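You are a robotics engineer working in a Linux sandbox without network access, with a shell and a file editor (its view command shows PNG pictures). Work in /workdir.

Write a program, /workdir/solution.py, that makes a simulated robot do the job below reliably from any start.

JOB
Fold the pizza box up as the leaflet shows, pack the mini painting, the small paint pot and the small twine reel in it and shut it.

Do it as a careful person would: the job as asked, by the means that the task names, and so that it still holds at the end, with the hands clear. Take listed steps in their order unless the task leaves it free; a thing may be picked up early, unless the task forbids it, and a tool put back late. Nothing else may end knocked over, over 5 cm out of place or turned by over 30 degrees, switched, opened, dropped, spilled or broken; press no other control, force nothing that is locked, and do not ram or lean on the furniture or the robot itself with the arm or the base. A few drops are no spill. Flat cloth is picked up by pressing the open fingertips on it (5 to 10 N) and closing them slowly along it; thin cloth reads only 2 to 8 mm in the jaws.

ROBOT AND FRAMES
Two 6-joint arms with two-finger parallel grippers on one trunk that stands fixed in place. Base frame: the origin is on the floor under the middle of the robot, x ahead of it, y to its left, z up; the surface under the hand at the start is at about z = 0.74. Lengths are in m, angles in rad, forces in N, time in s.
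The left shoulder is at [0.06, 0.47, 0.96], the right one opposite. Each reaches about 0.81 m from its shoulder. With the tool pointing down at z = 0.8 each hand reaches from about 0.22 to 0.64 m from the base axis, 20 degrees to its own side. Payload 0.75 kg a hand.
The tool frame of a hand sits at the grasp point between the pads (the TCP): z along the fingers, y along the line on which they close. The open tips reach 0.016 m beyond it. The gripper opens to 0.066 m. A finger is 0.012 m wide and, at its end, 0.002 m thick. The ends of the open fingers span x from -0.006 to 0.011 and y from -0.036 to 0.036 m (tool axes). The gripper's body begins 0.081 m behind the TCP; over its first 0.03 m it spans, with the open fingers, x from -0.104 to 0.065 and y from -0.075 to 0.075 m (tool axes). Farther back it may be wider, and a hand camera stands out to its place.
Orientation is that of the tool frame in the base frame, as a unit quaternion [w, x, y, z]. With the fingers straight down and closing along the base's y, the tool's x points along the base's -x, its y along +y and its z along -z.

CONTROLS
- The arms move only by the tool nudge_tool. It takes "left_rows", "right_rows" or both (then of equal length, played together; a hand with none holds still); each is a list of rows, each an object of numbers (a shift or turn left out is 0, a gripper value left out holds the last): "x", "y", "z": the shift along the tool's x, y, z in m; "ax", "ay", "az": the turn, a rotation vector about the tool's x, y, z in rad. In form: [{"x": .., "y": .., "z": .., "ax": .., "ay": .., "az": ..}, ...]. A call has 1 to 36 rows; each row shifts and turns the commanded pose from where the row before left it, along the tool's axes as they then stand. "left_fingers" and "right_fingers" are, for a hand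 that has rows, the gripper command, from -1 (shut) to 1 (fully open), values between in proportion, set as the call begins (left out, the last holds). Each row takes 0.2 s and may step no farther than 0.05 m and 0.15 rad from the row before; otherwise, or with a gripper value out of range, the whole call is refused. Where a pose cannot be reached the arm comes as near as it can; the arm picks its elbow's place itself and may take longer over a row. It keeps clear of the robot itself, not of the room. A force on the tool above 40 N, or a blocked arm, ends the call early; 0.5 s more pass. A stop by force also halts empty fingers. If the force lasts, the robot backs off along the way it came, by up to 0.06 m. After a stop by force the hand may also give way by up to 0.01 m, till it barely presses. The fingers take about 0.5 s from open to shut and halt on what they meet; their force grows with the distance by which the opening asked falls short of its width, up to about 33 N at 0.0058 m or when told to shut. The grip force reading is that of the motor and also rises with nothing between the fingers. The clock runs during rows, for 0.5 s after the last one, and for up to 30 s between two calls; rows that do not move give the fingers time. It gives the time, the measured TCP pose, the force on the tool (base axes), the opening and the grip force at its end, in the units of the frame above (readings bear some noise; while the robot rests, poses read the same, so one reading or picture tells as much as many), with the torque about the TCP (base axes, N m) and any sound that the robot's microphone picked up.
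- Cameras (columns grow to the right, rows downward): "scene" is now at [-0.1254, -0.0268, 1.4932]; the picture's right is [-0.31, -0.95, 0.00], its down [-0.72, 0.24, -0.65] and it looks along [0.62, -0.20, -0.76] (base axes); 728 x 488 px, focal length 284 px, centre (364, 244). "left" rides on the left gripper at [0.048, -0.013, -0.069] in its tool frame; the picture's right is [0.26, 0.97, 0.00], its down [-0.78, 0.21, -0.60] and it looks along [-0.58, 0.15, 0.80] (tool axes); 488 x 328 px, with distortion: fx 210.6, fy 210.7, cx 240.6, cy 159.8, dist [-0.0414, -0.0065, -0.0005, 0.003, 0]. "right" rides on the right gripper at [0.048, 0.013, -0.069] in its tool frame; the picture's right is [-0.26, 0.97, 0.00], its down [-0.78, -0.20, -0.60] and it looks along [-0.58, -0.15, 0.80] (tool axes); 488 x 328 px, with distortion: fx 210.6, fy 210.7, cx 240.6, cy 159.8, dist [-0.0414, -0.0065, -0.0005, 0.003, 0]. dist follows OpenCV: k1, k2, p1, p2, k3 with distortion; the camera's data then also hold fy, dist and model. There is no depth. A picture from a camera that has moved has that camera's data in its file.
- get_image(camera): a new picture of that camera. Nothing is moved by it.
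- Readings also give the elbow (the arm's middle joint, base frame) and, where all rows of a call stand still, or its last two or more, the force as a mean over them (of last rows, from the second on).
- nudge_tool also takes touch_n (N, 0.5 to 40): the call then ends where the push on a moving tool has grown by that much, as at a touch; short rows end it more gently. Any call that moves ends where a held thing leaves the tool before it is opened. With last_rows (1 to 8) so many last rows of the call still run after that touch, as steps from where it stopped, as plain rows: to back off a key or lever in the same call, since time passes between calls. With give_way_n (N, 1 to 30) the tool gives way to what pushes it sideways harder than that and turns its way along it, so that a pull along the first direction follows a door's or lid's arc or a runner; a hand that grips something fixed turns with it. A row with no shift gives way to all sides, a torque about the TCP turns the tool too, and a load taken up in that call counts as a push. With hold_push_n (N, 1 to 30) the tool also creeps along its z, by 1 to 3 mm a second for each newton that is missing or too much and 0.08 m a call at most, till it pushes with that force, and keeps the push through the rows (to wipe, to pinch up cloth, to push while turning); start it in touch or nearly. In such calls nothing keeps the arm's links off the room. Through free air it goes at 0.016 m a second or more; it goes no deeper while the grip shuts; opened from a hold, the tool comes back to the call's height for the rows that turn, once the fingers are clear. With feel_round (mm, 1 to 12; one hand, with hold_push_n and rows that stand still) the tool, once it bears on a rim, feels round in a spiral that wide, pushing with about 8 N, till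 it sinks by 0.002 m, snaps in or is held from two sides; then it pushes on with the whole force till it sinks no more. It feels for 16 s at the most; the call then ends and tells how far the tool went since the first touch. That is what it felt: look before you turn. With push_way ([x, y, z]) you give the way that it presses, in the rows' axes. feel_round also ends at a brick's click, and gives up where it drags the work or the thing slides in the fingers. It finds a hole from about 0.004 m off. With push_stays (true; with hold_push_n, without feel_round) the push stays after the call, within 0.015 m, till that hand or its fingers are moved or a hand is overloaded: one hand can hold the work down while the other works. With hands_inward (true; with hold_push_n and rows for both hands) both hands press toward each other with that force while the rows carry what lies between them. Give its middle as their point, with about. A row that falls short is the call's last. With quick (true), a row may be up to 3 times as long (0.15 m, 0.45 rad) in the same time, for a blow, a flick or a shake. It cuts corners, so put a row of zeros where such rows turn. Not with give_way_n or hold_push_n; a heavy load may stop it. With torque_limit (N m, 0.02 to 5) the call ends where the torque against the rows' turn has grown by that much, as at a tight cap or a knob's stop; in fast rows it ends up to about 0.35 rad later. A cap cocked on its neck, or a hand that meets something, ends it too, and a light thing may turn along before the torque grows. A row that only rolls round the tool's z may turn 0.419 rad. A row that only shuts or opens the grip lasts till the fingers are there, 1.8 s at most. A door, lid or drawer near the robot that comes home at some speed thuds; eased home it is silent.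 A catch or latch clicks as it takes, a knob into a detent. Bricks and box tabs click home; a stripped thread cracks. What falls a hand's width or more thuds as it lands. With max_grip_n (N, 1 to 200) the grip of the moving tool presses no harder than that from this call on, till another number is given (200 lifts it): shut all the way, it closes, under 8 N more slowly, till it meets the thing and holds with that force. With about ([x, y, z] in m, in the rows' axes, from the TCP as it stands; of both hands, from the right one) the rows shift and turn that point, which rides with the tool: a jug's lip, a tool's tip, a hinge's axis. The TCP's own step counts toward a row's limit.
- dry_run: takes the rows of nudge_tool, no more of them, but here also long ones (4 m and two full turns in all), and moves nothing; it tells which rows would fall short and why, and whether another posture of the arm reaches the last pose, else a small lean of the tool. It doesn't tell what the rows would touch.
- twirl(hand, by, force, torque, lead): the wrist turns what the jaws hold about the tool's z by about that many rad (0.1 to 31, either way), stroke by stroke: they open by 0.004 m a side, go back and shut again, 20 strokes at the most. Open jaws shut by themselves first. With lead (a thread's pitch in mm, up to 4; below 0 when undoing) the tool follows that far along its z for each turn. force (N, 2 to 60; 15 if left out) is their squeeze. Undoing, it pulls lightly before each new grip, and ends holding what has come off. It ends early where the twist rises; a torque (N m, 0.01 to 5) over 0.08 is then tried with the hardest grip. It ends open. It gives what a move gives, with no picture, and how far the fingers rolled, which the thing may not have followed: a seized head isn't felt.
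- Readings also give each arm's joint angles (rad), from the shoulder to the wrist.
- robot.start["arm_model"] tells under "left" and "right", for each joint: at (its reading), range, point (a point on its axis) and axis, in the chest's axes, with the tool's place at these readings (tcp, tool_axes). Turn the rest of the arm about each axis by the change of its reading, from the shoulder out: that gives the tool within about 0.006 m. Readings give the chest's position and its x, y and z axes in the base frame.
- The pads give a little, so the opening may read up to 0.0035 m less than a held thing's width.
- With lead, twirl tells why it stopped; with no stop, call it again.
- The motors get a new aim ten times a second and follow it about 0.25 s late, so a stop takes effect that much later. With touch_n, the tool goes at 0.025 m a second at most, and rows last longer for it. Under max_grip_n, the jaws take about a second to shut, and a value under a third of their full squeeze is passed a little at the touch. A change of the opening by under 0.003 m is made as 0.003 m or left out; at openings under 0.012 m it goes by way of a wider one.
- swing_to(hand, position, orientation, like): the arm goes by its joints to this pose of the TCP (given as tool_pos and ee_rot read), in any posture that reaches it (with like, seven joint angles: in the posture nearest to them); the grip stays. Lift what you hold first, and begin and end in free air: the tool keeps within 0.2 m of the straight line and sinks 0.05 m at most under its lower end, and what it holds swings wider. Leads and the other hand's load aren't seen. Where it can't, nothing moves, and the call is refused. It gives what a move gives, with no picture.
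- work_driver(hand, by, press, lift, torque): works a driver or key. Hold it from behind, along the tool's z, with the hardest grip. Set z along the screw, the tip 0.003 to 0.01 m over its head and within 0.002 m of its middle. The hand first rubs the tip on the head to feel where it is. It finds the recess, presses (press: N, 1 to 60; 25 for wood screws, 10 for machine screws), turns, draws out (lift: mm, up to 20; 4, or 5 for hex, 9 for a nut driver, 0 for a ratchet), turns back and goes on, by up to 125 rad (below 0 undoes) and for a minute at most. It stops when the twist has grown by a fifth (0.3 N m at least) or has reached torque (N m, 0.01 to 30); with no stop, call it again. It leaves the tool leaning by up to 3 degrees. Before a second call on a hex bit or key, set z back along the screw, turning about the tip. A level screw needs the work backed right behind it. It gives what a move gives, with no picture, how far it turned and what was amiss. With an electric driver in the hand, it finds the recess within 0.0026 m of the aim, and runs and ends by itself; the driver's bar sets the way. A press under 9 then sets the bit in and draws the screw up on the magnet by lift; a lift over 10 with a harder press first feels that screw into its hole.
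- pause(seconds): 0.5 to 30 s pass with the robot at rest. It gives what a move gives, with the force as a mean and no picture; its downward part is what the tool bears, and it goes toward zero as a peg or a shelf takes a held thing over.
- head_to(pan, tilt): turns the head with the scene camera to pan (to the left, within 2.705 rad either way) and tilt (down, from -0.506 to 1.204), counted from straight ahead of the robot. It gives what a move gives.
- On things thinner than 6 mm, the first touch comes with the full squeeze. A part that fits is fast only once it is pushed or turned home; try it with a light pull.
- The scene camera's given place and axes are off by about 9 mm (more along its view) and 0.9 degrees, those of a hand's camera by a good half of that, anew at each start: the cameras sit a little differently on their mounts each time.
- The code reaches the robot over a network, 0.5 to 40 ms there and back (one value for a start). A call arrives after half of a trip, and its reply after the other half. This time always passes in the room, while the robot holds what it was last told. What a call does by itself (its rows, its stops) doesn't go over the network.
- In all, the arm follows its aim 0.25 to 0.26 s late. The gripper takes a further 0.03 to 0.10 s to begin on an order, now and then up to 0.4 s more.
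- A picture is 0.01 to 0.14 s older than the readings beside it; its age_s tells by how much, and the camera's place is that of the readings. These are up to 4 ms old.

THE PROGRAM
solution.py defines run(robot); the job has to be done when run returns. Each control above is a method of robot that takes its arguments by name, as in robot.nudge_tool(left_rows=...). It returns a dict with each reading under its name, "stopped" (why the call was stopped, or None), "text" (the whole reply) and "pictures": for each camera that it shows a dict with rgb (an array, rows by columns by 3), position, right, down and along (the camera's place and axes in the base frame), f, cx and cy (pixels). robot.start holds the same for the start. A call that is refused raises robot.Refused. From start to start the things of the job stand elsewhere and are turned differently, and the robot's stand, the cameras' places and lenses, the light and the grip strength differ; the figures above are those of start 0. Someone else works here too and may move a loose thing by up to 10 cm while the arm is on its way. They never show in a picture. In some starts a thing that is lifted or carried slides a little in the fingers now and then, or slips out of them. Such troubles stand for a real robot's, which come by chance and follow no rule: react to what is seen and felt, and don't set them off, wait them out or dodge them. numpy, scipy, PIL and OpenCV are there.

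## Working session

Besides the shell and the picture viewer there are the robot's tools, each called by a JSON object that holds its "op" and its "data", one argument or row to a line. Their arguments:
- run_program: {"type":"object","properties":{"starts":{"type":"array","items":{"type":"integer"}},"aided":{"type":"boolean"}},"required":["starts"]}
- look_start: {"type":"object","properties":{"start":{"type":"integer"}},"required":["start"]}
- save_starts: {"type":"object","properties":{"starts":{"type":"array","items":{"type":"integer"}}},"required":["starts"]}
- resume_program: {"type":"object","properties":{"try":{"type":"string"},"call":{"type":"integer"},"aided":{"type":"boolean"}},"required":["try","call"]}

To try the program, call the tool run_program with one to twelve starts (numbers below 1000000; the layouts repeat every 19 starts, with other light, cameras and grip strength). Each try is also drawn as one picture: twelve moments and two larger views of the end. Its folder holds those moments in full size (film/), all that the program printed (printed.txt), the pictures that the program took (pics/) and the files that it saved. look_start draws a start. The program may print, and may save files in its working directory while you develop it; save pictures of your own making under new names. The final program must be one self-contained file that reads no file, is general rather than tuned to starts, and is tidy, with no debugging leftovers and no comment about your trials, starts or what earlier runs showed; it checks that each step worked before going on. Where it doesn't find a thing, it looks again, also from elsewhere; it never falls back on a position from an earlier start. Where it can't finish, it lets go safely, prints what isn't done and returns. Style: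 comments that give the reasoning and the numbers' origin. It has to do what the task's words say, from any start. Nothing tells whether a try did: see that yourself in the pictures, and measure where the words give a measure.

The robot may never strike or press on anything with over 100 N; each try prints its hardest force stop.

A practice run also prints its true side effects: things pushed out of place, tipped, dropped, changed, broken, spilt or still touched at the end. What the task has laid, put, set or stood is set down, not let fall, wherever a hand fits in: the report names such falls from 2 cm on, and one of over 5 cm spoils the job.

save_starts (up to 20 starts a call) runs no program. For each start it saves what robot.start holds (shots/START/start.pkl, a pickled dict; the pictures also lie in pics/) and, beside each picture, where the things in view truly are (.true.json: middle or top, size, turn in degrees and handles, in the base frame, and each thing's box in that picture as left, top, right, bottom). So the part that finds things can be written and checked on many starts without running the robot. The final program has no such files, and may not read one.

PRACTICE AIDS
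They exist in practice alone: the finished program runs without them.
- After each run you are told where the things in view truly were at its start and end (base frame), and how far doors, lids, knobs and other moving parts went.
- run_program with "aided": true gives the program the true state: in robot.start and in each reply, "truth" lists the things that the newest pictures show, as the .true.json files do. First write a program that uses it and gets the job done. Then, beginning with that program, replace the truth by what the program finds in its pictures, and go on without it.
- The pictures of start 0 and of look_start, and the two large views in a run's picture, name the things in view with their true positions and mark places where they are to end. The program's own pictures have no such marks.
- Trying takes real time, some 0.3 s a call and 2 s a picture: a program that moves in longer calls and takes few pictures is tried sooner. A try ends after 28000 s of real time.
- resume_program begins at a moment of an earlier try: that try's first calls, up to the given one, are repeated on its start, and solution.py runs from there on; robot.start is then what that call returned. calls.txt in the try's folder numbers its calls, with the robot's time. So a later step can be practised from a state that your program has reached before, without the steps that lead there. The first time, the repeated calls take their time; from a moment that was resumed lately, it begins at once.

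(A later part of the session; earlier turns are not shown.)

```bash
cd /workdir; cat src/g_pack.py; cat harness.py; cat steps.py
```

```text
# ---------------------------------------------------------------- packing

def edge_directions(rgb):
    """Twice the direction across the edge at each pixel, as a complex number.

    Its length is 1 on a clear edge, and a half where the brightness changes by 2 % a pixel."""
    level = cv2.GaussianBlur(np.log(rgb + 0.05), (0, 0), 0.8)
    slope = np.nan_to_num(np.gradient(level, axis=0) + 1j * np.gradient(level, axis=1))
    return (slope ** 2).mean(-1) / ((np.abs(slope) ** 2).mean(-1) + 0.02 ** 2)


class Thing:
    """Something to pack. Seen from above it is a rectangle of `half` its length and width, or a disc of `radius`.

    looks(rgb) gives where its colour shows, and a measure that is higher on it than round it by 1 or
    more; with `sides` that goes for its side faces too. spot is its place in the box (mm)."""

    def __init__(self, name, height, spot, looks, sides=True, half=(0.0, 0.0), radius=0.0):
        self.name, self.height, self.spot, self.looks, self.sides = name, height, spot, looks, sides
        self.half, self.radius = np.array(half), radius
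        self.across = 2 * (half[1] + radius)
        if radius:
            self.normals = circle(1.0)
            self.outline = self.normals * radius
        else:
            self.normals = np.repeat([[1, 0], [0, 1], [-1, 0], [0, -1]], 8, axis=0)
            along = np.tile(np.linspace(-0.8, 0.8, 8), 4)[:, None]
            self.outline = (self.normals + along * self.normals[:, ::-1]) * half
        self.place = None       # x, y and turn
        self.fallen = False

    def find(self, shot, camera, near, reach):
        """Slides its outline over a top view within `reach` m of `near`. Tells whether it was found."""
        cell, top = 0.002 if shot.name == "scene" else 0.001, TABLE + CARD + self.height
        n, pad = int(reach / cell), int(0.1 / cell)
        steps = np.arange(-n - pad, n + pad + 1) * cell
        rgb = level_view(shot.rgb, camera, near[0] + steps, near[1] + steps, top)
        (coloured, view), edges = self.looks(rgb), edge_directions(rgb)
        foot = camera.on_level(camera.project(np.r_[near[:2], TABLE + CARD]), top)[0, :2] - near[:2]
        foot = np.clip(foot, -0.035, 0.035) * self.sides
        turns = np.radians([0] if self.radius else range(0, 180, 4))
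        scores = np.zeros((len(turns), 2 * n + 1, 2 * n + 1), np.float32)

        def slid(image, point):
            i, j = np.round(point / cell).astype(int) + pad
            return image[i:, j:][:2 * n + 1, :2 * n + 1]

        # A sheen can take a thing's colour away, but not its edges: both count.
        for score, turn in zip(scores, rot_z(turns)[:, :2, :2]):
            for point, normal in zip(self.outline @ turn.T, self.normals @ turn.T):
                inner, outer = (slid(view, point + foot * (normal @ foot > 0) + k * cell * normal) for k in (-2, 2))
                along = (slid(edges, point) * complex(*normal).conjugate() ** 2).real
                score += (0.3 * np.nan_to_num(np.clip(inner - outer, -1, 1)) + 0.7 * along) / len(self.outline)
        scores *= cv2.blur(coloured.astype(np.float32), (int(0.036 / cell),) * 2)[pad:-pad, pad:-pad] > 0.03
        if scores.max() < 0.5:      # the things score 0.6 and more, what else is on the table about 0.3
            return False
        # The best fit is a plateau some cells wide: take its middle.
        best = np.argwhere(scores > scores.max() - 0.05)
        best = best[np.abs(best - np.unravel_index(scores.argmax(), scores.shape))[:, 1:].max(1) < 6]
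        turn = np.angle(np.exp(2j * turns[best[:, 0]]).sum()) / 2
        self.place = np.r_[near[:2] + (best[:, 1:].mean(0) - n) * cell, turn]
        return True

    def room_at(self, points):
        aside = np.linalg.norm(np.maximum(np.abs(local(points, self.place)) - self.half, 0), axis=-1) - self.radius
        return np.maximum(aside, points[..., 2] - TABLE - CARD - self.height)

    def lies_in(self, box):
        """Whether it is in the box with room for the wings at its sides and the flap at its front."""
        u, v = local(self.outline @ rot_z(self.place[2])[:2, :2].T + self.place[:2], box.place).T / MM
        return np.abs(u).max() < 76 and -86 < v.min() and v.max() < 72


def dark_blue(rgb):
    """Half of the painting is blue; the rest is as grey as the tray, but less than half as light."""
    tint = tint_of(rgb)
    return tint < -0.16, np.clip(8 * (0.45 - rgb[..., 0]), 0, 1.3) * (tint < 0.03) + np.clip(-5 * tint, -0.7, 1.3)


def white(rgb):
    """The pot's top is whiter than whatever it stands on, if only by a tenth on the table."""
    return (rgb[..., 2] > 0.8) & (tint_of(rgb) < CARD_TINT), 14 * np.maximum(rgb[..., 2], 0.55)


def orange(rgb):
    redder = tint_of(rgb[..., [0, 2, 1]])       # than green: the reel 0.35, card 0.06
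    return redder > 0.2, np.clip(8 * redder, 0, 2.4)


def things_to_pack():
    """The spots leave room for the fingers between the things, and for wings and flap round them."""
    return [Thing("mini painting", 0.017, (-30, -38), dark_blue, half=(0.035, 0.025)),
            Thing("small paint pot", 0.021, (39, -27), white, sides=False, radius=0.0225),
            Thing("small twine reel", 0.020, (10, 43), orange, radius=0.022)]


GRIP = TIP - [0, 0, 0.006]      # the point between the pads that is brought to a thing's middle
GRIP_HEIGHT = 14                # mm over the table: the fingertips then clear the tray's floor by 4 mm
LEANS = np.radians(np.arange(0, 41, 8))


def holding(turn, lean):
    """A tool whose fingers point down and `lean` toward `turn`, closing on a level line."""
    return rot_z(turn) @ rot_y(-lean) @ DOWN


class Job(Folder):
    """Adds the packing, by the left hand, to the folding."""

    def __init__(self, robot):
        super().__init__(robot)
        self.things = things_to_pack()

    def locate(self, thing):
        """Finds a thing with the scene camera, and failing that with the hand's from round where it was."""
        near = self.room.tray if thing.place is None else thing.place
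        for reach in (0.15, 0.4):
            if thing.find(*self.from_above(), near, reach):
                return
            for arm in self.arms.values():
                self.park(arm)
        arm = self.left
        for middle, step in itertools.product((near, self.box.place), np.r_[[[0, 0]], circle(0.07)[::8]]):
            at = np.r_[middle[:2] + step, TABLE + 0.15]
            R = holding(np.arctan2(*(at - arm.shoulder)[1::-1]), 0.5)
            q = arm.inverse(at, R)
            if arm.ease(q) > 0 and self.clearance(arm, [q])[0] > 0.02:
                self.travel(arm, q, OPEN)
                if self.find_from_hand(thing, at, 0.12):
                    return
        raise Stuck("the %s is not found" % thing.name)

    def find_from_hand(self, thing, near, reach):
        shot = self.shot("left")
        return thing.find(shot, self.left.camera(shot.joints + self.left.offsets), near, reach)

    def room_to_hold(self, thing, place, turns):
        """The room that the hand has when it holds a thing at a place, for each of the turns and LEANS."""
        arm, R = self.left, holding(turns[:, None], LEANS)
        p = np.r_[place[:2], TABLE + GRIP_HEIGHT * MM] - R @ GRIP
        q = arm.inverse(p, R)
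        hull = arm.hull(q, OPEN)
        uv, z = local(hull, self.box.place), hull[..., 2] - TABLE
        inside = np.abs(local(place, self.box.place)).max() < 0.09
        walls = np.maximum(0.088 - np.abs(uv).max(-1) if inside else np.abs(uv).max(-1) - 0.098, z - 0.052)
        lid = 0.8 * (uv[..., 1] + 0.1 + 0.7 * z)        # it rises behind the box at some 50 degrees
        rooms = [walls, lid, self.room.room_at(hull, tray=False)]
        rooms += [other.room_at(hull) for other in self.things if other is not thing]
        ease = np.minimum(arm.ease(q), arm.ease(arm.inverse(p + UP * (HOVER - GRIP_HEIGHT) * MM, R)))
        return np.minimum(np.min(rooms, axis=(0, -1)), ease * EASE_AS_LENGTH)

    def plan_holds(self, thing):
        """The hand's orientation for taking a thing and its Pose for setting it down.

        Where it can, the hand leans the same for both, so that the thing comes down level."""
        ways = np.radians(np.arange(0, 360, 15 if thing.radius else 180))
        spot = self.box.origin + self.box.R @ np.r_[thing.spot, 0] * MM
        take = self.room_to_hold(thing, thing.place, thing.place[2] + ways)
        put = self.room_to_hold(thing, spot, self.box.place[2] + np.pi / 2 + ways)
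        a, b = take.max(0)[:, None], put.max(0)[None]
        merit = np.minimum(np.minimum(a, b), 0.015) + 0.02 * (a + b) - 0.03 * np.abs(LEANS[:, None] - LEANS)
        i, j = np.unravel_index(merit.argmax(), merit.shape)
        return (holding(thing.place[2] + ways[take[:, i].argmax()], LEANS[i]),
                Pose((*thing.spot, GRIP_HEIGHT - 1), holding(np.pi / 2 + ways[put[:, j].argmax()], LEANS[j]), GRIP))

    def holds(self, thing):
        return abs(self.left.width - thing.across) < 0.007

    def take(self, thing, R):
        """Looks from just over the thing, since it may have been moved, and lifts it if it is still there."""
        arm = self.left

        def over(z, back=0.0):
            """Drawn `back` along the fingers, the hand has the thing in its camera's view."""
            return np.r_[thing.place[:2], TABLE + z * MM] - R @ (GRIP + [0, 0, back / -R[2, 2]]), R

        turn = thing.place[2]
        self.travel(arm, arm.reach(*over(HOVER)), OPEN)
        for z, back in ((GRIP_HEIGHT + 15, 0.05), (GRIP_HEIGHT + 10, 0.025)):
            self.move(arm, [over(z, back)] * 2)
            if not self.find_from_hand(thing, thing.place, 0.025) or abs(wrap(2 * (thing.place[2] - turn))) > 0.5:
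                return
        self.move(arm, [over(GRIP_HEIGHT, 0.025)] + [over(GRIP_HEIGHT)] * 2, step=0.007)
        self.grip(arm, 0.0, max_grip_n=16)
        self.grip(arm, 0.0)
        if self.holds(thing):
            self.carrying, thing.fallen = True, True    # till it has been set down
            self.move(arm, [over(HOVER)])

    def set_down(self, thing, pose):
        arm = self.left
        self.approach(arm, pose, None)
        self.follow(arm, [pose.at_height(pose.at[2] + 8)], step=0.008)
        # It may have slid in the fingers: go on a little, with a light push.
        self.push(arm, [pose.but(force=-UP * 1.5)] + [pose.but(pose.at - 3 * UP, -UP * 3)] * 2)
        thing.fallen = not self.holds(thing)
        thing.place = np.r_[(self.box.origin + self.box.R @ pose.at * MM)[:2], 0]

    def let_go(self, thing):
        """Opens a little and lifts the hand; a thing that is still in the air is lowered first."""
        arm = self.left
        self.carrying = False
        if thing.fallen and self.holds(thing):
            p, R = arm.pose()
            with contextlib.suppress(Stopped):
                self.move(arm, [(np.r_[p[:2], TABLE + GRIP_HEIGHT * MM + (R @ -GRIP)[2]], R)], step=0.005, touch_n=15)
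        if thing.fallen:
            thing.place = np.r_[arm.pose()[0][:2], 0]
        width = min(OPEN, max(arm.width, thing.across) + 0.014)
        with contextlib.suppress(Stopped):
            self.grip(arm, width, max_grip_n=200)
        self.withdraw(arm, width)

    def pack(self):
        """Puts the things in, in the order named, till one look shows all of them in the box."""
        spots = [Pose((*thing.spot, GRIP_HEIGHT), holding(np.radians(-75), LEANS[2 + (thing.spot[1] < 0)]), GRIP)
                 for thing in self.things]
        for _ in range(16):
            for arm in self.arms.values():
                self.park(arm)
            self.look()
            for thing in self.things:
                self.locate(thing)
            left_over = [thing for thing in self.things if thing.fallen or not thing.lies_in(self.box)]
            if not left_over:
                return
            if self.make_room([[(self.left, spots)]]):
                continue
            thing = left_over[0]
            R, pose = self.plan_holds(thing)
            try:
                with contextlib.suppress(Stopped):
                    self.take(thing, R)
                for _ in range(3):      # a stop on the way does no harm as long as it is still in the jaws
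                    if self.carrying and thing.fallen and self.holds(thing):
                        with contextlib.suppress(Stopped):
                            self.set_down(thing, pose)
            finally:
                self.let_go(thing)
        raise Stuck("the %s is not in the box" % left_over[0].name)

    def steps(self):
        """The leaflet's steps, with the packing before its last."""
        return [("finding the blank", self.survey),
                ("the far side wall", lambda: self.fold_up("far side", 80)),
                ("the near side wall", lambda: self.fold_up("near side", 79)),
                ("the near back ear", lambda: self.fold_ear("near", "back")),
                ("the far back ear", lambda: self.fold_ear("far", "back")),
                ("the far front ear", lambda: self.fold_ear("far", "front")),
                ("the near front ear", lambda: self.fold_ear("near", "front")),
                ("the front wall", self.raise_front),
                ("the inner wall", self.roll_front),
                # The wings have to stand upright to go in. The flap has to stay well short of that, to hold the lid.
                ("the far wing", lambda: self.fold_up("far wing", 85)),
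                ("the near wing", lambda: self.fold_up("near wing", 85)),
                ("the flap", lambda: self.fold_up("flap", 44, 125)),
                ("the back wall", self.raise_back),
                ("the packing", self.pack),
                ("shutting the lid", self.shut_lid)]

    def stand_clear(self):
        self.pinned = None
        for arm in self.arms.values():
            with contextlib.suppress(Stuck, Stopped, self.robot.Refused):
                if arm.pose()[0][2] < TABLE + HOVER * MM:
                    self.withdraw(arm, max(arm.width, 0.04))
                if self.room:
                    self.park(arm)

    def work(self, steps):
        """Does the steps in their order, each with three tries. Returns the names of those not done."""
        for k, (name, step) in enumerate(steps):
            for attempt in range(3):
                try:
                    if attempt and self.scene_error is not None:
                        self.look()
                    step()
                    print("Done after %.0f s: %s" % (self.time, name))
                    break
                except (Stuck, Stopped, self.robot.Refused) as trouble:
                    print("Trouble with %s: %s" % (name, trouble))
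                    self.stand_clear()
            else:
                return [name for name, _ in steps[k:]]
        self.stand_clear()
        return []


def run(robot):
    job = Job(robot)
    undone = job.work(job.steps())
    print("Not done: " + ", ".join(undone) if undone else "The box is folded, packed and shut.")
"""dev helpers: call counting, checkpoints, truth printing"""
import signal, time, pickle, os, sys, numpy as np, cv2, traceback
import core
from core import *
np.set_printoptions(precision=1,suppress=True,linewidth=200)
def _late(*a): raise SystemExit('WATCHDOG')
signal.signal(signal.SIGALRM,_late); T0=time.time(); LIMIT=[5000]
def pet():
    if time.time()-T0>LIMIT[0]: _late()
    signal.alarm(240)
class Spy:
    def __init__(s,robot,n=0):
        pet(); s.r=robot; s.n=n; s.start=robot.start; s.Refused=robot.Refused
        s.truth={t['name']:t for t in robot.start.get('truth',[])}; s.fresh={}; s.pics=[]; s.raw={}; s.last=robot.start; s.npic=0
    def __getattr__(s,k):
        def f(**kw):
            s.n+=1; pet()
            r=getattr(s.r,k)(**kw)
            if k!='get_image': s.last=r
            else:
                s.npic+=1
                s.fresh={t['name']:t for t in r.get('truth',[])}; s.truth.update(s.fresh); s.raw[kw['camera']]=r['pictures'][kw['camera']]
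            if r['stopped']: print('   [%d] STOPPED'%s.n,r['stopped'][:150],'@',caller())
            for l in r['text'].split('\n'):
                if any(w in l.lower() for w in ('sound','click','thud','hear','short','slip')): print('   [%d]'%s.n,l[:150],'@',caller())
            return r
        return f
def caller():
    fs=[f for f in traceback.extract_stack() if f.filename.endswith('core.py') and f.name not in ('play','move','follow','push','grip')]
    return ' '.join('%s:%d'%(f.name,f.lineno) for f in fs[-3:])
def save(job,name):
    r=job.robot; job.robot=None
    pickle.dump((r.n,{k:[t.place for t in v] if k=='things' else v for k,v in job.__dict__.items() if k!='look'}),open(f'ck_{name}.pkl','wb')); job.robot=r
    print('CHECKPOINT',name,'call',r.n,'t=%.0f real %.0f cpu %.0f'%(r.last['time'],time.time()-T0,time.process_time()))
def load(robot,path,cls=None):
    n,d=pickle.load(open('/workdir/runs/'+path+'.pkl','rb'))
    j=(cls or Dev).__new__(cls or Dev); j.__dict__.update(pinned=None,carrying=False,doubts=[],things=things_to_pack()); pl=d.pop('things',None); j.__dict__.update(d); [setattr(t,'place',p) for t,p in zip(j.things,pl or [])]; j.robot=Spy(robot,n)
    return j
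TN={'left side':'far side','right side':'near side','left front ear':'far front ear','right front ear':'near front ear','left back ear':'far back ear','right back ear':'near back ear','front wall':'front','wall top':'top','inner wall':'inner','back wall':'back','lid':'lid','left lid wing':'far wing','right lid wing':'near wing','lid flap':'flap'}
SH={'far side':'fS','near side':'nS','far front ear':'fFE','near front ear':'nFE','far back ear':'fBE','near back ear':'nBE','front':'F','top':'T','inner':'I','back':'B','lid':'L','far wing':'fW','near wing':'nW','flap':'P'}
def true_angles(job):
    T=job.robot.truth
    return {v:T['pizza box '+k]['now'] for k,v in TN.items() if 'pizza box '+k in T}
def true_place(job):
    b=job.robot.truth.get('pizza box')
    return np.array([*b['centre'][:2],wrap(np.radians(b['yaw']+180))]) if b else None
def keep_pic(job,cam,tag):
    p=job.robot.raw[cam]; im=p['rgb'][...,::-1].copy()
    if cam=='scene':
        c=Camera.of(p).project(np.array([job.box.place[0],job.box.place[1]-0.05,0.79])); k=p['f']*0.4
        M=np.array([[k/244,0,c[0]-k],[0,k/244,c[1]-k*328/488]])
        im=cv2.warpAffine(im,M,(488,328),flags=cv2.INTER_CUBIC|cv2.WARP_INVERSE_MAP)
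    else: im=im[::-1,::-1].copy()
    cv2.putText(im,'%d %s'%(job.robot.n,tag),(4,16),0,0.55,(0,0,255),2)
    job.robot.pics.append(im); P=job.robot.pics[-16:]; w=4 if len(P)>6 else 3
    P=P+[im*0]*(-len(P)%w)
    cv2.imwrite('sheet.png',np.vstack([np.hstack(P[i:i+w]) for i in range(0,len(P),w)]))
def snap(job,cam='scene',tag=''):
    job.robot.get_image(camera=cam); keep_pic(job,cam,tag)
    print('[%d]'%job.robot.n,tag,' '.join('%s=%.0f'%(SH[k],v) for k,v in true_angles(job).items() if abs(v)>1),true_place(job)*[1000,1000,57.3] if true_place(job) is not None else '')
_track=core.track
JOB=[None]
def logged_track(box,above,camera,guesses,arm=None,near=None):
    j=JOB[0]; t=time.process_time(); out=_track(box,above,camera,guesses,arm,near); b,play,share=out
    if j is None: return out
    ta,tp=true_angles(j),true_place(j)
    worked={n for g in guesses for n in g}
    s=' '.join('%s=%.0f'%(SH[k],b[k])+('(%+.0f)'%(b[k]-ta[k]) if k in ta and abs(b[k]-ta[k])>2.5 else '')+('!!' if k in ta and abs(b[k]-ta[k])>8 else '') for k in SH if k in worked or abs(b[k]-box[k])>4 or abs(b[k]-ta.get(k,b[k]))>4)
    e=''
    if tp is not None:
        d=(b.place-tp)*[1000,1000,57.3]
        if getattr(j,'gauge',None) is None: j.gauge=d
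        e='err %s'%(d-j.gauge)
    print('[%d] look %s %s | at %s %s play %.0f share %.2f %.1fs'%(j.robot.n,arm.name[0] if arm else '-',s,np.round(b.place*[1000,1000,57.3]),e,np.abs(play).max()*1e3,share,time.process_time()-t))
    import copy
    pickle.dump(dict(box=(box.place,box.angles),above=j.robot.raw['scene'],err=j.scene_error,guesses=guesses,arm=arm,near=(j.robot.raw[arm.name],near.joints,near.width) if arm else None,truth=(tp,ta),gauge=getattr(j,'gauge',None),out=(b.place,b.angles,play,share)),open('look_%04d.pkl'%j.robot.n,'wb'))
    if guesses or share<0.6: keep_pic(j,arm.name if arm else 'scene',' '.join(SH[k] for k in worked))
    return out
core.track=logged_track
Base=getattr(core,'Job',Folder)
TRACE=[None]
class Dev(Base):
    def play(self,arm,*a,**k):
        try: return super().play(arm,*a,**k)
        finally:
            c=caller()
            if TRACE[0] and TRACE[0](arm,c): trace(self,arm,c.split()[-1])
    def swing(self,arm,p,R):
        if arm.lost: print('   resync',arm.name[0],np.round((arm.pose()[0]-arm.forward(arm.goal)[0])*1e3))
        return super().swing(arm,p,R)
    def look(self,*a,**k):
        JOB[0]=self; return super().look(*a,**k)
    def shift(self,arm,handle,place):
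        print('[%d] shift'%self.robot.n,arm.name[0],'press' if handle.force.any() else 'clamp',handle.at,'from',np.round(self.box.place*[1000,1000,57.3]),'to',np.round(place*[1000,1000,57.3]))
        return super().shift(arm,handle,place)
    def prepare(self,works,drift=np.zeros(3)):
        t=time.process_time(); k=super().prepare(works,drift); here=self.box.place[None]
        print('[%d] prepared %s: %d rooms'%(self.robot.n,sys._getframe(1).f_code.co_name,k),np.array([self.room_for(w,here)[0] for w in works])*1e3,'box %.1f'%(self.room_for_box(here,drift)[0]*1e3),'%.1fs'%(time.process_time()-t))
        return k
def rep(j,a,tag=''):
    L=j.robot.last; t=[j.where(a,finger(s,a.width)) for s in (1,-1)]
    print(f'[{j.robot.n}]',tag,'tips',t[0],t[1],'w %.1f'%(a.width*1e3),'F',j.box.R.T@np.array(L[a.name+'_contact_force']),'grip',L[a.name+'_grip_force'])
STEPS=[('cal',lambda j:j.survey()),
 ('fs',lambda j:j.fold_up('far side',80)),('ns',lambda j:j.fold_up('near side',79)),
 ('e1',lambda j:j.fold_ear('near','back')),('e2',lambda j:j.fold_ear('far','back')),('e3',lambda j:j.fold_ear('far','front')),('e4',lambda j:j.fold_ear('near','front')),
 ('rf',lambda j:j.raise_front()),('roll',lambda j:j.roll_front()),
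 ('fw',lambda j:j.fold_up('far wing',85)),('nw',lambda j:j.fold_up('near wing',85)),('flap',lambda j:j.fold_up('flap',44,125)),
 ('back',lambda j:j.raise_back()),('pack',lambda j:j.pack()),('lid',lambda j:j.shut_lid())]
def quiet():
    global OUT
    OUT=sys.stdout; sys.stdout=open('log.txt','w',buffering=1)
def go(robot,ck=None,last=None,steps=None):
    quiet()
    steps=steps or STEPS; names=[n for n,_ in steps]
    if robot.start['time']>1 and not ck: ck=find_ck(robot); print('from',ck)
    if ck: j=load(robot,ck); first=names.index(ck.split('ck_')[1])+1
    else: j=Dev(Spy(robot)); first=0
    JOB[0]=j
    try:
        for n,f in steps[first:names.index(last)+1 if last else None]:
            f(j); save(j,n)
    except (Stuck,Stopped,robot.Refused) as e:
        print('FAILED in',n,repr(e),traceback.format_exc()[-500:] if not isinstance(e,Stuck) else '')
    if j.box is not None: snap(j,'scene','end')
    print(''.join(open('log.txt').readlines()[-2:]),file=OUT)
    return j
def full(robot,last=None):
    """as core.run, with checkpoints"""
    quiet(); names=[n for n,_ in STEPS]
    if robot.start['time']>1: ck=find_ck(robot); print('from',ck); j=load(robot,ck); first=names.index(ck.split('ck_')[1])+1
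    else: j=Dev(Spy(robot)); first=0
    JOB[0]=j
    def wrap_(n,f):
        def g(): f(); save(j,n)
        return n,g
    st=[wrap_(n,f) for n,(_,f) in zip(names,j.steps())][first:names.index(last)+1 if last else None]
    undone=j.work(st); print('UNDONE',undone)
    if j.box is not None: snap(j,'scene','end')
    print(''.join(open('log.txt').readlines()[-2:]),file=OUT)
def angle_now(j,name,arm=None):
    for c in ([arm.name] if arm else [])+['scene']:
        j.robot.get_image(camera=c)
        k=[a for a,b in TN.items() if b==name][0]
        if 'pizza box '+k in j.robot.fresh: return j.robot.fresh['pizza box '+k]['now']
    return np.nan
def verbose_pinch(name):
    st=Pinch.step
    def step(p,tilt,width,opening,grip,down,*a,**k):
        try: st(p,tilt,width,opening,grip,down,*a,**k)
        finally:
            j=p.bench; L=j.robot.last; t=[j.where(p.arm,finger(s*p.side,p.arm.width)) for s in (1,-1)]
            an=angle_now(j,name or p.name,p.arm); b=j.robot.fresh.get('pizza box')
            print('  [%d] t%.1f op %s g%d in %s out %s w %.1f F %s sq %.0f | %.0f'%(j.robot.n,tilt,opening and round(opening),grip,t[0],t[1],p.width,np.round(j.box.R.T@np.array(L['right_contact_force'])),p.arm.squeeze,an),b['centre'][:2] if b else '')
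    Pinch.step=step

def trace(j,a,tag):
    L=j.robot.last; t=[j.where(a,finger(s,a.width)) for s in (1,-1)]; n=j.robot.n
    gp,gR=a.forward(a.goal); miss=(a.pose()[0]-gp)@j.box.R/MM
    old=true_angles(j)
    for c in CAMS:
        c=a.name if c=='hand' else c
        j.robot.get_image(camera=c); keep_pic(j,c,tag)
    tp=true_place(j); d=np.r_[(tp[:2]-j.box.place[:2])@j.box.R[:2,:2]*1e3,np.degrees(tp[2]-j.box.place[2])]+(j.gauge*0 if getattr(j,'gauge',None) is not None else 0)
    print(f'  [{n}]',tag,a.name[0],np.round(t[0]),np.round(t[1]),'miss',np.round(miss),'w%.0f'%(a.width*1e3),'F',np.round(j.box.R.T@np.array(L[a.name+'_contact_force'])),'g%.0f'%L[a.name+'_grip_force'],'|',' '.join('%s=%.1f'%(SH[k],v) for k,v in true_angles(j).items() if abs(v-old.get(k,0))>0.7),'box',np.round(d),'z%.0f'%((j.robot.truth['pizza box']['centre'][2]-0.741)*1e3))
CAMS=['scene']
def find_ck(robot):
    import glob,re
    for f in sorted(glob.glob('/workdir/runs/*/log.txt'),reverse=True):
        for m in re.finditer(r'CHECKPOINT (\w+) call (\d+) t=(\d+)',open(f).read()):
            if abs(int(m[3])-robot.start['time'])<2.5:
                p=f.split('/')[-2]+'/ck_'+m[1]
                a=pickle.load(open('/workdir/runs/'+p+'.pkl','rb'))[1]['arms']['right']
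                if np.abs(a.forward(a.joints)[0]-robot.start['right_tool_pos']).max()<0.003: return p
    raise SystemExit('no checkpoint')

def limited(n,f):
    def g(j):
        k=[0]; look=j.look
        def l(arm=None,guesses=()):
            look(arm,guesses); k[0]+=bool(guesses)
            if k[0]>=n: raise Stuck('enough')
        j.look=l
        try: f(j)
        finally: del j.look
    return g
def on(arm,*names,cam='scene'):
    CAMS[:]=[cam]
    TRACE[0]=lambda a,c: arm in(a.name,'both') and any(n in c for n in names) and not any(n in c for n in('prepare','approach','travel','leave','withdraw','hold_down'))
S=dict(STEPS)

_find=Thing.find
def logged_find(t,shot,camera,near,reach):
    ok=_find(t,shot,camera,near,reach); j=JOB[0]
    if j is None: return ok
    T=j.robot.fresh.get(t.name); e=''
    if ok and T: e='err %s'%(np.round((t.place[:2]-T['centre'][:2])*1e3))+(' turn %.0f'%np.degrees(wrap(2*(t.place[2]-np.radians(T['yaw']+90)))/2) if not t.radius else '')+(' tilt %s'%T['tilt'] if T.get('tilt') else '')
    if not ok or shot.name!='scene' or (T and np.abs(t.place[:2]-T['centre'][:2]).max()>0.006): print('[%d] find'%j.robot.n,t.name.split()[-1],shot.name,np.round(t.place*[1e3,1e3,57.3]) if ok else 'NONE %s'%(T and T['centre']),e)
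    if shot.name!='scene' or not ok:
        keep_pic(j,shot.name,t.name.split()[-1]); pickle.dump((j.robot.raw[shot.name],camera,near,reach,t.name,T),open('find_%04d.pkl'%j.robot.n,'wb'))
    return ok
Thing.find=logged_find
_plan=Job.plan_holds
def logged_plan(j,t):
    R,pose=_plan(j,t); f=lambda R:'turn %.0f lean %.0f'%(np.degrees(np.arctan2(-R[0,1],R[1,1])),np.degrees(np.arccos(-R[2,2])))
    print('[%d] plan'%j.robot.n,t.name,'take',f(R),'put',f(pose.R)); return R,pose
Job.plan_holds=logged_plan
_let=Job.let_go
def logged_let(j,t):
    print('[%d] let go'%j.robot.n,t.name,'fallen',t.fallen,'w %.1f'%(j.left.width*1e3),'at',j.where(j.left,GRIP),'F',j.robot.last['left_contact_force']); _let(j,t)
Job.let_go=logged_let

def adopt(robot,run,n,angles):
    """takes up a plain run (see rebuild.py) at its call n; angles are rough"""
    quiet(); j=load(robot,run+'/survey'); j.robot.n=n; JOB[0]=j; j.time=robot.start['time']
    for a in j.arms.values():
        a.read(robot.start); a.aim=a.joints+a.lag(a.joints,0); a.goal=a.joints+a.offsets; a.lost=True; a.heading=np.zeros(6)
    for c in('left','right','scene'): j.robot.get_image(camera=c)
    j.box=Box(true_place(j)).bent({**angles,**true_angles(j)})
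    print('adopted',true_angles(j)); j.look(None,[{}]); snap(j,'scene','adopted')
    return j
def attempt(j,f):
    try: f(j)
    except (Stuck,Stopped,j.robot.Refused) as e: print('FAILED',repr(e),traceback.format_exc()[-500:] if not isinstance(e,Stuck) else '')
    snap(j,'scene','end'); print(''.join(open('log.txt').readlines()[-2:]),file=OUT)
EARS={s+e:88 for s in('far','near') for e in(' front ear',' back ear')}
AT_RF={'far side':84,'near side':82,**EARS,'front':37}
AT_PACK={'far side':89,'near side':89,**EARS,'front':90,'top':81,'inner':98,'far wing':90,'near wing':90,'flap':52,'back':35,'lid':10}
import sys,re,glob
for d in sorted(glob.glob('runs/%s_start*'%sys.argv[1]),key=lambda s:int(s.split('start')[1])):
    t=open(d+'/log.txt').read(); last=0; o=[]
    for m in re.finditer(r'CHECKPOINT (\w+) call (\d+)',t):
        o.append('%s %d'%(m[1],int(m[2])-last)); last=int(m[2])
    print(d.split('_')[1],' '.join(o),'| T:',len(re.findall('Trouble',t)))
```

```bash
cd /workdir; cat src/b_arm.py; sed -n 1,140p src/c_box.py
```

```text
# ---------------------------------------------------------------- the arms

# Link lengths and joint ranges, read off robot.start["arm_model"] with all joints turned to 0.
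UPPER_ARM = np.array([0.0595, 0.0, 0.3])
FOREARM = 0.3
WRIST_TO_TCP = 0.1997
JOINT_LOW = np.array([-3.054, -1.815, 0.035, -3.054, -1.832, -3.054])
JOINT_HIGH = np.array([3.054, 1.221, 3.106, 3.054, 2.199, 3.054])
STIFFNESS = np.array([50.0, 290.0, 240.0, 78.0, 45.0, 15.0])   # N m/rad, from pressing on the table
OPEN = 0.066                    # widest opening (given)
TIP = np.array([0.0027, 0.0, 0.017])    # middle of the fingertips in the tool frame

# The three straight edges of a finger's outline in its hand's picture (tool frame, y counted
# from the finger's pad), triangulated from pictures at several openings: the outer edge, the tip
# and the inner edge.
FINGER_EDGES = np.array([[[14.88, 17.51, -20.0], [7.54, 2.41, 15.86]],
                         [[7.54, 0.10, 15.86], [-2.18, 0.10, 15.89]],
                         [[-2.18, 0.10, 15.89], [-14.98, 3.60, -20.0]]]) * MM


def finger_outline(width):
    """Points on both fingers' outlines, their edges' directions and the fingers' sides."""
    points, directions, sides = [], [], []
    for side in (1, -1):
        mirror = np.array([1, side, 1])
        for (a, b), n in zip(FINGER_EDGES, (10, 6, 10)):
            for s in np.linspace(0.15, 0.85, n):
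                points.append((a + (b - a) * s) * mirror + [0, side * width / 2, 0])
                directions.append(unit(b - a) * mirror)
                sides.append(side)
    return np.array(points), np.array(directions), np.array(sides)


class Arm:
    """Kinematics of one arm, with the errors of its readings once they have been measured.

    Joints are counted waist, shoulder, elbow, forearm roll, wrist pitch, tool roll, all
    right-handed (the left arm's readings count its rolls the other way round)."""

    def __init__(self, name, start):
        self.name = name
        self.sign = 1 if name == "right" else -1
        self.shoulder = np.array([0.06, -0.47 * self.sign, 0.96])
        self.offsets = np.zeros(6)      # true joint angles less their readings, where it works now
        self.usual_offsets = np.zeros(6)    # the same on average
        self.mount = np.zeros(6)        # the camera's true place on the hand less the given one
        self.read(start)
        p, R = self.forward(self.joints)
        seen = Camera.of(start["pictures"][name])
        self.given_camera = Camera(R.T @ seen.R, R.T @ (seen.t - p), seen.lens)
        self.aim = self.joints.copy()   # the joint angles last commanded
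        self.goal = self.joints.copy()  # the true joint angles last asked for
        self.heading = np.zeros(6)      # the way each joint last turned
        self.lost = False               # after a stop the command is known only roughly

    def read(self, reply):
        j = reply[self.name + "_joint angles"]
        s = self.sign
        self.joints = np.array([s * j[0], j[1], j[3], s * j[4], j[5], s * j[6]])
        # The position is read five times finer than the joints' rounding gives it: use that.
        missing = np.array(reply[self.name + "_tool_pos"]) - self.forward(self.joints)[0]
        self.joints[:3] += np.linalg.lstsq(self.jacobian(self.joints)[:, :3], missing, rcond=0.05)[0]
        self.width = reply[self.name + "_width"]
        self.squeeze = reply[self.name + "_grip_force"]
        self.force = np.linalg.norm(reply[self.name + "_contact_force"])

    def links(self, q):
        """The turns of upper arm, forearm and hand, and the elbow and wrist; q may be an array of postures."""
        upper = rot_z(q[..., 0]) @ rot_y(q[..., 1])
        fore = upper @ rot_y(q[..., 2]) @ rot_z(q[..., 3])
        elbow = self.shoulder + upper @ UPPER_ARM
        return upper, fore, fore @ rot_y(q[..., 4]) @ rot_z(q[..., 5]), elbow, elbow + fore[..., 2] * FOREARM

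    def forward(self, q):
        _, _, hand, _, wrist = self.links(q)
        return wrist + hand[..., 2] * WRIST_TO_TCP, hand

    def frames(self, q):
        """The tool's pose, and the joints' axes with a point on each."""
        upper, fore, hand, elbow, wrist = self.links(q)
        axes = np.array([UP, upper[:, 1], upper[:, 1], fore[:, 2], fore[:, 1], hand[:, 2]])
        pivots = np.array([self.shoulder, self.shoulder, elbow, wrist, wrist, wrist])
        return wrist + hand[:, 2] * WRIST_TO_TCP, hand, axes, pivots

    def hull(self, q, width):
        """Points on the hand's outside in one or more postures."""
        p, R = self.forward(q)
        return p[..., None, :] + hand_hull(width) @ np.swapaxes(R, -1, -2)

    def jacobian(self, q, point=np.zeros(3)):
        p, R, axes, pivots = self.frames(q)
        return np.cross(axes, p + R @ point - pivots).T

    def inverse(self, p, R):
        """True joint angles (elbow up, wrist bent down) for a tool pose, or for arrays of them.

        Out of reach the elbow comes out bent backward, the more the farther: see ease."""
        w = p - R[..., 2] * WRIST_TO_TCP - self.shoulder
        a, b = np.linalg.norm(UPPER_ARM), FOREARM
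        cosine = ((w * w).sum(-1) - a * a - b * b) / (2 * a * b)
        bend = np.arccos(np.clip(cosine, -1, 1)) - np.maximum(cosine - 1, 0)
        crank = np.arctan2(UPPER_ARM[0], UPPER_ARM[2])
        waist = np.arctan2(w[..., 1], w[..., 0])
        shoulder = (np.arctan2(np.hypot(w[..., 0], w[..., 1]), w[..., 2])
                    - np.arctan2(b * np.sin(bend), a + b * np.cos(bend)) - crank)
        elbow = bend + crank
        M = np.swapaxes(rot_z(waist) @ rot_y(shoulder + elbow), -1, -2) @ R
        return np.stack([waist, shoulder, elbow, np.arctan2(M[..., 1, 2], M[..., 0, 2]),
                         np.arccos(np.clip(M[..., 2, 2], -1, 1)),
                         np.arctan2(M[..., 2, 1], -M[..., 2, 0])], -1)

    def ease(self, q):
        """How far (rad) postures are from the joints' stops, a straight elbow and a straight wrist."""
        q = q - self.offsets
        return np.minimum(np.minimum(q - JOINT_LOW, JOINT_HIGH - q).min(-1),
                          np.minimum(q[..., 2] - 0.45, q[..., 4] - 0.2))

    def reach(self, p, R):
        """The posture for a pose that the arm is really to take."""
        q = self.inverse(p, R)
        if self.ease(q) < -0.2:
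            raise Stopped("the %s arm does not reach" % self.name)
        return q

    def pose(self):
        """Where the tool truly is."""
        return self.forward(self.joints + self.offsets)

    def camera(self, q):
        return self.given_camera.moved(self.mount).carried(*self.forward(q))

    def correct(self, offsets):
        self.goal = self.goal + offsets - self.offsets
        self.offsets = offsets

    def lag(self, q, heading):
        """By how much the command has to lead the joints, as measured over a few hundred moves.

        Friction holds each joint back by a fixed angle; shoulder and elbow also sag and rub
        more the more weight they carry."""
        p, _, _, pivots = self.frames(q)
        out = np.hypot(*(np.array([pivots[2], pivots[3], p]) - self.shoulder)[:, :2].T)
        load = out @ [6.9, 7.8, 3.4]    # N m at the shoulder, from the links' weights
        sag = np.array([0, -0.0028 * load, -0.0053, 0, -0.001, 0])
        rub = np.array([0.0024, 0.0055 + 0.0012 * load, 0.0072, 0.0033, 0.0037, 0.003])
        return sag + rub * heading

    def pressing(self, p, R, point, force, before, most=32):
        """The posture that puts the tool's `point` at p, and the strain that pushes with force.

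        The force reading includes the joints' friction, up to 25 N of it, and a call ends at
        40 N. So a hand that bears on something gets only half of its lead for friction, on the
        way from the posture `before`, and the push is cut to what keeps the reading at `most` N."""
        q = self.reach(p - R @ point, R)
        J = self.jacobian(q, point)
        lead = (self.lag(q, self.new_heading(q - before)) - self.lag(q, 0)) / 2
        read = np.linalg.solve(np.vstack([J, self.frames(q)[2].T]).T, STIFFNESS * lead)[:3]
        shares = np.linspace(1, 0.3, 36)
        fits = np.linalg.norm(shares[:, None] * force + read, axis=1) <= most
        force = force * (shares[fits.argmax()] if fits.any() else shares[-1])
        return q, J.T @ force / STIFFNESS - lead

    def new_heading(self, turn):
        return np.where(np.abs(turn) > 0.0008, np.sign(turn), self.heading)


def finger(side, width):
    """The inner edge of one fingertip, in the tool frame."""
    return TIP + [0, side * width / 2, 0]


def hand_hull(width):
    """Points on the hand's outside (tool frame), from its given size and from side pictures."""
    points = []
    for z, x0, x1, thick in ((16, -2, 8, 2.4), (-2, -9, 11, 10), (-20, -15, 15, 17.5), (-45, -20, 34, 24),
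                             (-75, -20, 34, 24)):
        points += [(x, s * (width / MM / 2 + t), z) for x in (x0, x1) for s in (1, -1) for t in (0, thick)]
    points += itertools.product((-22, 22), (-75, -35, 35, 75), (-81, -111))     # rail
    points += itertools.product((-104, -65), (-25, 25), (-81, -135))            # housing at its back
    points += itertools.product((40, 65), (-25, 25), (-58, -85))                # camera
    points += itertools.product((-32, 32), (-32, 32), (-150, -190, -230))       # wrist
    return np.array(points) * MM


def between(start, end, step=0.02, turn=0.1):
    """Poses along a straight move, at most `step` m and `turn` rad apart, without the first."""
    (p0, R0), (p1, R1) = start, end
    way = rotvec(R1 @ R0.T)
    n = int(max(1, np.ceil(np.linalg.norm(p1 - p0) / step), np.ceil(np.linalg.norm(way) / turn)))
    return [(p0 + (p1 - p0) * i / n, rot(way * i / n) @ R0) for i in range(1, n + 1)]


class Hands:
    """Moves the true tools, by turning wished poses into rows for nudge_tool."""

    def __init__(self, robot):
        self.robot = robot
        self.arms = {name: Arm(name, robot.start) for name in HANDS}
        self.heard, self.time = "", 0.0

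    def note(self, reply):
        for arm in self.arms.values():
            arm.read(reply)
        self.heard += reply["text"]
        self.time = reply["time"]
        return reply

    def shot(self, name):
        picture = self.robot.get_image(camera=name)["pictures"][name]
        arm = self.arms.get(name)
        return Shot(name, picture, arm.joints.copy(), arm.width) if arm else Shot(name, picture)

    def swing(self, arm, p, R):
        """The one move to an absolute pose: afterwards the commanded pose is known exactly."""
        x, y, z, w = Rotation.from_matrix(R).as_quat()
        q = arm.inverse(p, R)
        like = [arm.sign * q[0], q[1], 0.0, q[2], arm.sign * q[3], q[4], arm.sign * q[5]]
        self.note(self.robot.swing_to(hand=arm.name, position=p.tolist(), orientation=[w, x, y, z],
                                      like=[float(a) for a in like]))
        arm.aim, arm.goal, arm.lost = q, arm.joints + arm.offsets, False

    def rows(self, arm, postures):
        """Rows that take the true joints through the postures, each a q or a (q, strain); and whose each row is."""
        p0, R0 = arm.forward(arm.aim)
        rows, owners = [], []
        for k, q in enumerate(postures):
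            q, strain = q if isinstance(q, tuple) else (q, np.zeros(6))
            arm.heading = arm.new_heading(q - arm.goal)
            arm.goal = q
            arm.aim = q + strain - arm.offsets + arm.lag(q, arm.heading)
            for p, R in between((p0, R0), arm.forward(arm.aim), 0.048, 0.145):
                values = np.r_[R0.T @ (p - p0), rotvec(R0.T @ R)]
                rows.append(dict(zip(("x", "y", "z", "ax", "ay", "az"), values.tolist())))
                owners.append(k)
                p0, R0 = p, R
        return rows, owners

    def play(self, arm, postures, width=None, **options):
        """Takes an arm through true postures; width is an opening set at the start."""
        rows, owners = self.rows(arm, postures)
        if width is not None:
            options[arm.name + "_fingers"] = float(np.clip(2 * width / OPEN - 1, -1, 1))
        for first in range(0, len(rows), 36):
            reply = self.note(self.robot.nudge_tool(**{arm.name + "_rows": rows[first:first + 36]}, **options))
            # What a row falls short by is dropped from the command, and a stop resets both hands'.
            arm.lost |= "out of reach" in reply["text"]
            if reply["stopped"]:
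                for each in self.arms.values():
                    each.aim, each.goal = each.joints + each.lag(each.joints, 0), each.joints + each.offsets
                    each.heading, each.lost = np.zeros(6), True
                if "left the tool" not in reply["stopped"]:
                    raise Stopped(reply["stopped"])
                row = re.search(r"in row (\d+)", reply["stopped"])
                raise Slipped(postures[owners[min(first + int(row[1]), len(rows)) - 1 if row else -1]:])

    def move(self, arm, poses, width=None, step=0.012, turn=0.1, **options):
        """Straight moves through poses (p, R), `step` m and `turn` rad a row."""
        path = [arm.forward(arm.goal)]
        for pose in poses:
            path += between(path[-1], pose, step, turn)
        self.play(arm, [arm.reach(*pose) for pose in path[1:]], width, **options)

    def grip(self, arm, width, **options):
        """Sets the opening and gives the fingers the second that they may need."""
        self.play(arm, [arm.goal] * 3, width, **options)


# ---------------------------------------------------------------- the box

def _panels():
    """The blank's panels in mm, measured on hand-camera pictures of the flat blank.

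    The box's frame lies on the table under the middle of the bottom: v (its y) points to the
    front wall, u (its x) to the side that is far from the robot. Each entry: parent, two points
    of the crease (walking from the first to the second, the panel lies to the left), outline."""
    def whole(half):
        return half + [(-u, v) for u, v in reversed(half)]

    panels = {
        "bottom": (None, None, whole([(91.6, 96.5), (91.6, -96.5)])),
        "front": ("bottom", ((-90, 96.5), (90, 96.5)), whole([(92.7, 144.7), (92.7, 96.5)])),
        "top": ("front", ((-90, 144.7), (90, 144.7)), whole([(88.7, 151.0), (88.9, 144.7)])),
        "inner": ("top", ((-90, 151.0), (90, 151.0)),
                  whole([(34.5, 198.3), (34.5, 201.2), (67.5, 201.2), (67.5, 198.3), (86.2, 198.3),
                         (88.7, 151.0)])),
        "back": ("bottom", ((90, -96.5), (-90, -96.5)), whole([(92.0, -96.5), (92.0, -144.4)])),
        "lid": ("back", ((90, -144.4), (-90, -144.4)), whole([(87.0, -144.4), (87.0, -327.4)])),
        "flap": ("lid", ((90, -327.4), (-90, -327.4)), whole([(82.5, -327.4), (70.6, -367.6)])),
    }
    far = {
        "side": ("bottom", ((91.6, 90), (91.6, -90)),
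                 [(91.6, 93.2), (139.6, 93.2), (139.6, -93.2), (91.6, -93.2)]),
        "front ear": ("side", ((90, 93.2), (140, 93.2)),
                      [(94.8, 93.2), (94.8, 153.7), (128, 153.7), (137.8, 134.5), (137.8, 93.2)]),
        "back ear": ("side", ((140, -93.2), (90, -93.2)),
                     [(137.7, -93.2), (137.7, -128.6), (127.8, -148.2), (94.8, -148.2), (94.8, -93.2)]),
        "wing": ("lid", ((87, -150), (87, -320)),
                 [(87, -150.4), (98.4, -154.5), (111, -166.5), (120, -180), (127, -194.4), (127, -305.3),
                  (87, -321.4)]),
    }
    for name, (parent, crease, outline) in far.items():
        for end, s in (("far ", 1), ("near ", -1)):
            panels[end + name] = (end + parent if parent in far else parent,
                                  [(s * u, v) for u, v in crease][::s],
                                  [(s * u, v) for u, v in outline][::s])
    return panels


def _flat(points, z=0.0):
    """Points of the flat blank (mm) in m, z counted from the middle of the card."""
    return np.column_stack([np.array(points, float) * MM, np.full(len(points), z)])


PANELS = _panels()
NAMES = list(PANELS)
OUTLINES = [_flat(outline) for _, _, outline in PANELS.values()]
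HINGES = [(NAMES.index(parent), _flat(crease)) for parent, crease, _ in list(PANELS.values())[1:]]

# Which panel lies where on the flat blank (0 for none, else its number and 1), in 0.3 mm cells.
MAP_CELL, MAP_HALF = 0.0003, 1240
PANEL_MAP = np.max([drawn([outline], MAP_CELL, MAP_HALF) * np.uint8(k + 1)
                    for k, outline in enumerate(OUTLINES)], axis=0)


def panel_at(u, v):
    i, j = (np.clip(x / MAP_CELL + MAP_HALF + 0.5, 0, 2 * MAP_HALF).astype(int) for x in (u, v))
    return PANEL_MAP[i, j].astype(int) - 1


def _samples(lines):
    """Points 5 mm apart on lines (panel, start, end): the points, 1 mm steps along, their panels."""
    found = [(a + unit(b - a) * s, unit(b - a) * MM, k) for k, a, b in lines
             for s in np.arange(0.003, np.linalg.norm(b - a) - 0.002, 0.005)]
    return tuple(np.array(column) for column in zip(*found))


EDGES = _samples((k, a + UP * z, b + UP * z) for k, outline in enumerate(OUTLINES)
                 for a, b in zip(outline, np.roll(outline, -1, 0)) for z in (CARD / 2, -CARD / 2))
# The front's crease is broken by the slots, and the roll's two creases blur into one.
CREASES = _samples((k, a + (b - a) * 0.08 + UP * CARD / 2, b + (a - b) * 0.08 + UP * CARD / 2)
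                   for k, (_, (a, b)) in enumerate(HINGES, 1) if NAMES[k] not in ("front", "top", "inner"))


class Box:
    """The blank at a place (x, y, turn) with its creases at given angles (degrees, 0 for flat)."""

    def __init__(self, place, angles=None):
        self.place = np.array(place, float)
        self.angles = np.zeros(len(NAMES)) if angles is None else angles
        self.R, self.origin = rot_z(place[2]), np.array([place[0], place[1], TABLE])
        turns, shifts = [self.R], [self.origin + UP * CARD / 2]
        for angle, (parent, (a, b)) in zip(self.angles[1:], HINGES):
            turns.append(turns[parent] @ rot(unit(b - a) * np.radians(angle)) if angle else turns[parent])
            shifts.append(shifts[parent] + (turns[parent] - turns[-1]) @ a)
        self.turns, self.shifts = np.array(turns), np.array(shifts)

    def __getitem__(self, name):
        return self.angles[NAMES.index(name)]

    def bent(self, angles):
        new = self.angles.copy()
        new[[NAMES.index(name) for name in angles]] = list(angles.values())
        return Box(self.place, new)

    def points(self, flat, panels):
        """Points of the flat blank, on the given panels, in the base frame."""
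        return (self.turns[panels] @ flat[:, :, None])[:, :, 0] + self.shifts[panels]

    def cloud(self):
        """Points all over the card, about 2 cm apart."""
        u, v = np.mgrid[-0.14:0.141:0.02, -0.36:0.21:0.02].reshape(2, -1)
        on = panel_at(u, v) >= 0
        return self.points(np.vstack([EDGES[0][::4], np.column_stack([u, v, 0 * u])[on]]),
                           np.r_[EDGES[2][::4], panel_at(u, v)[on]])

    def cast(self, eye, rays):
        """The panel that each ray meets first (-1 for none), and after how many ray lengths."""
        start = ((eye - self.shifts)[:, None] @ self.turns).astype(np.float32)
        way = (rays @ self.turns).astype(np.float32) + np.float32(1e-9)
        nearest = np.full(way.shape[:2], np.inf, np.float32)
        for z in (-CARD / 2, 0.0, CARD / 2):
            s = (z - start[..., 2]) / way[..., 2]
            met = panel_at(start[..., 0] + s * way[..., 0], start[..., 1] + s * way[..., 1])
            hit = (met == np.arange(len(NAMES))[:, None]) & (s > 0)
            nearest = np.where(hit, np.minimum(nearest, s), nearest)
        return np.where(np.isfinite(nearest).any(0), nearest.argmin(0), -1), nearest.min(0)


def carried_by(names):
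    """Which panels move when the named creases do."""
    moving = np.isin(NAMES, list(names))
    for k, (parent, _) in enumerate(HINGES, 1):
        moving[k] |= moving[parent]
    return moving


# ---------------------------------------------------------------- seeing the box

Fit = collections.namedtuple("Fit", "score box play share")
ALL_PANELS = np.ones(len(NAMES), bool)
CARD_TINT = 0.08            # halfway between the table's and the card's


def card_votes(rgb):
    """1 where a picture shows card and -1 where it shows something else; dark or unseen spots abstain."""
```

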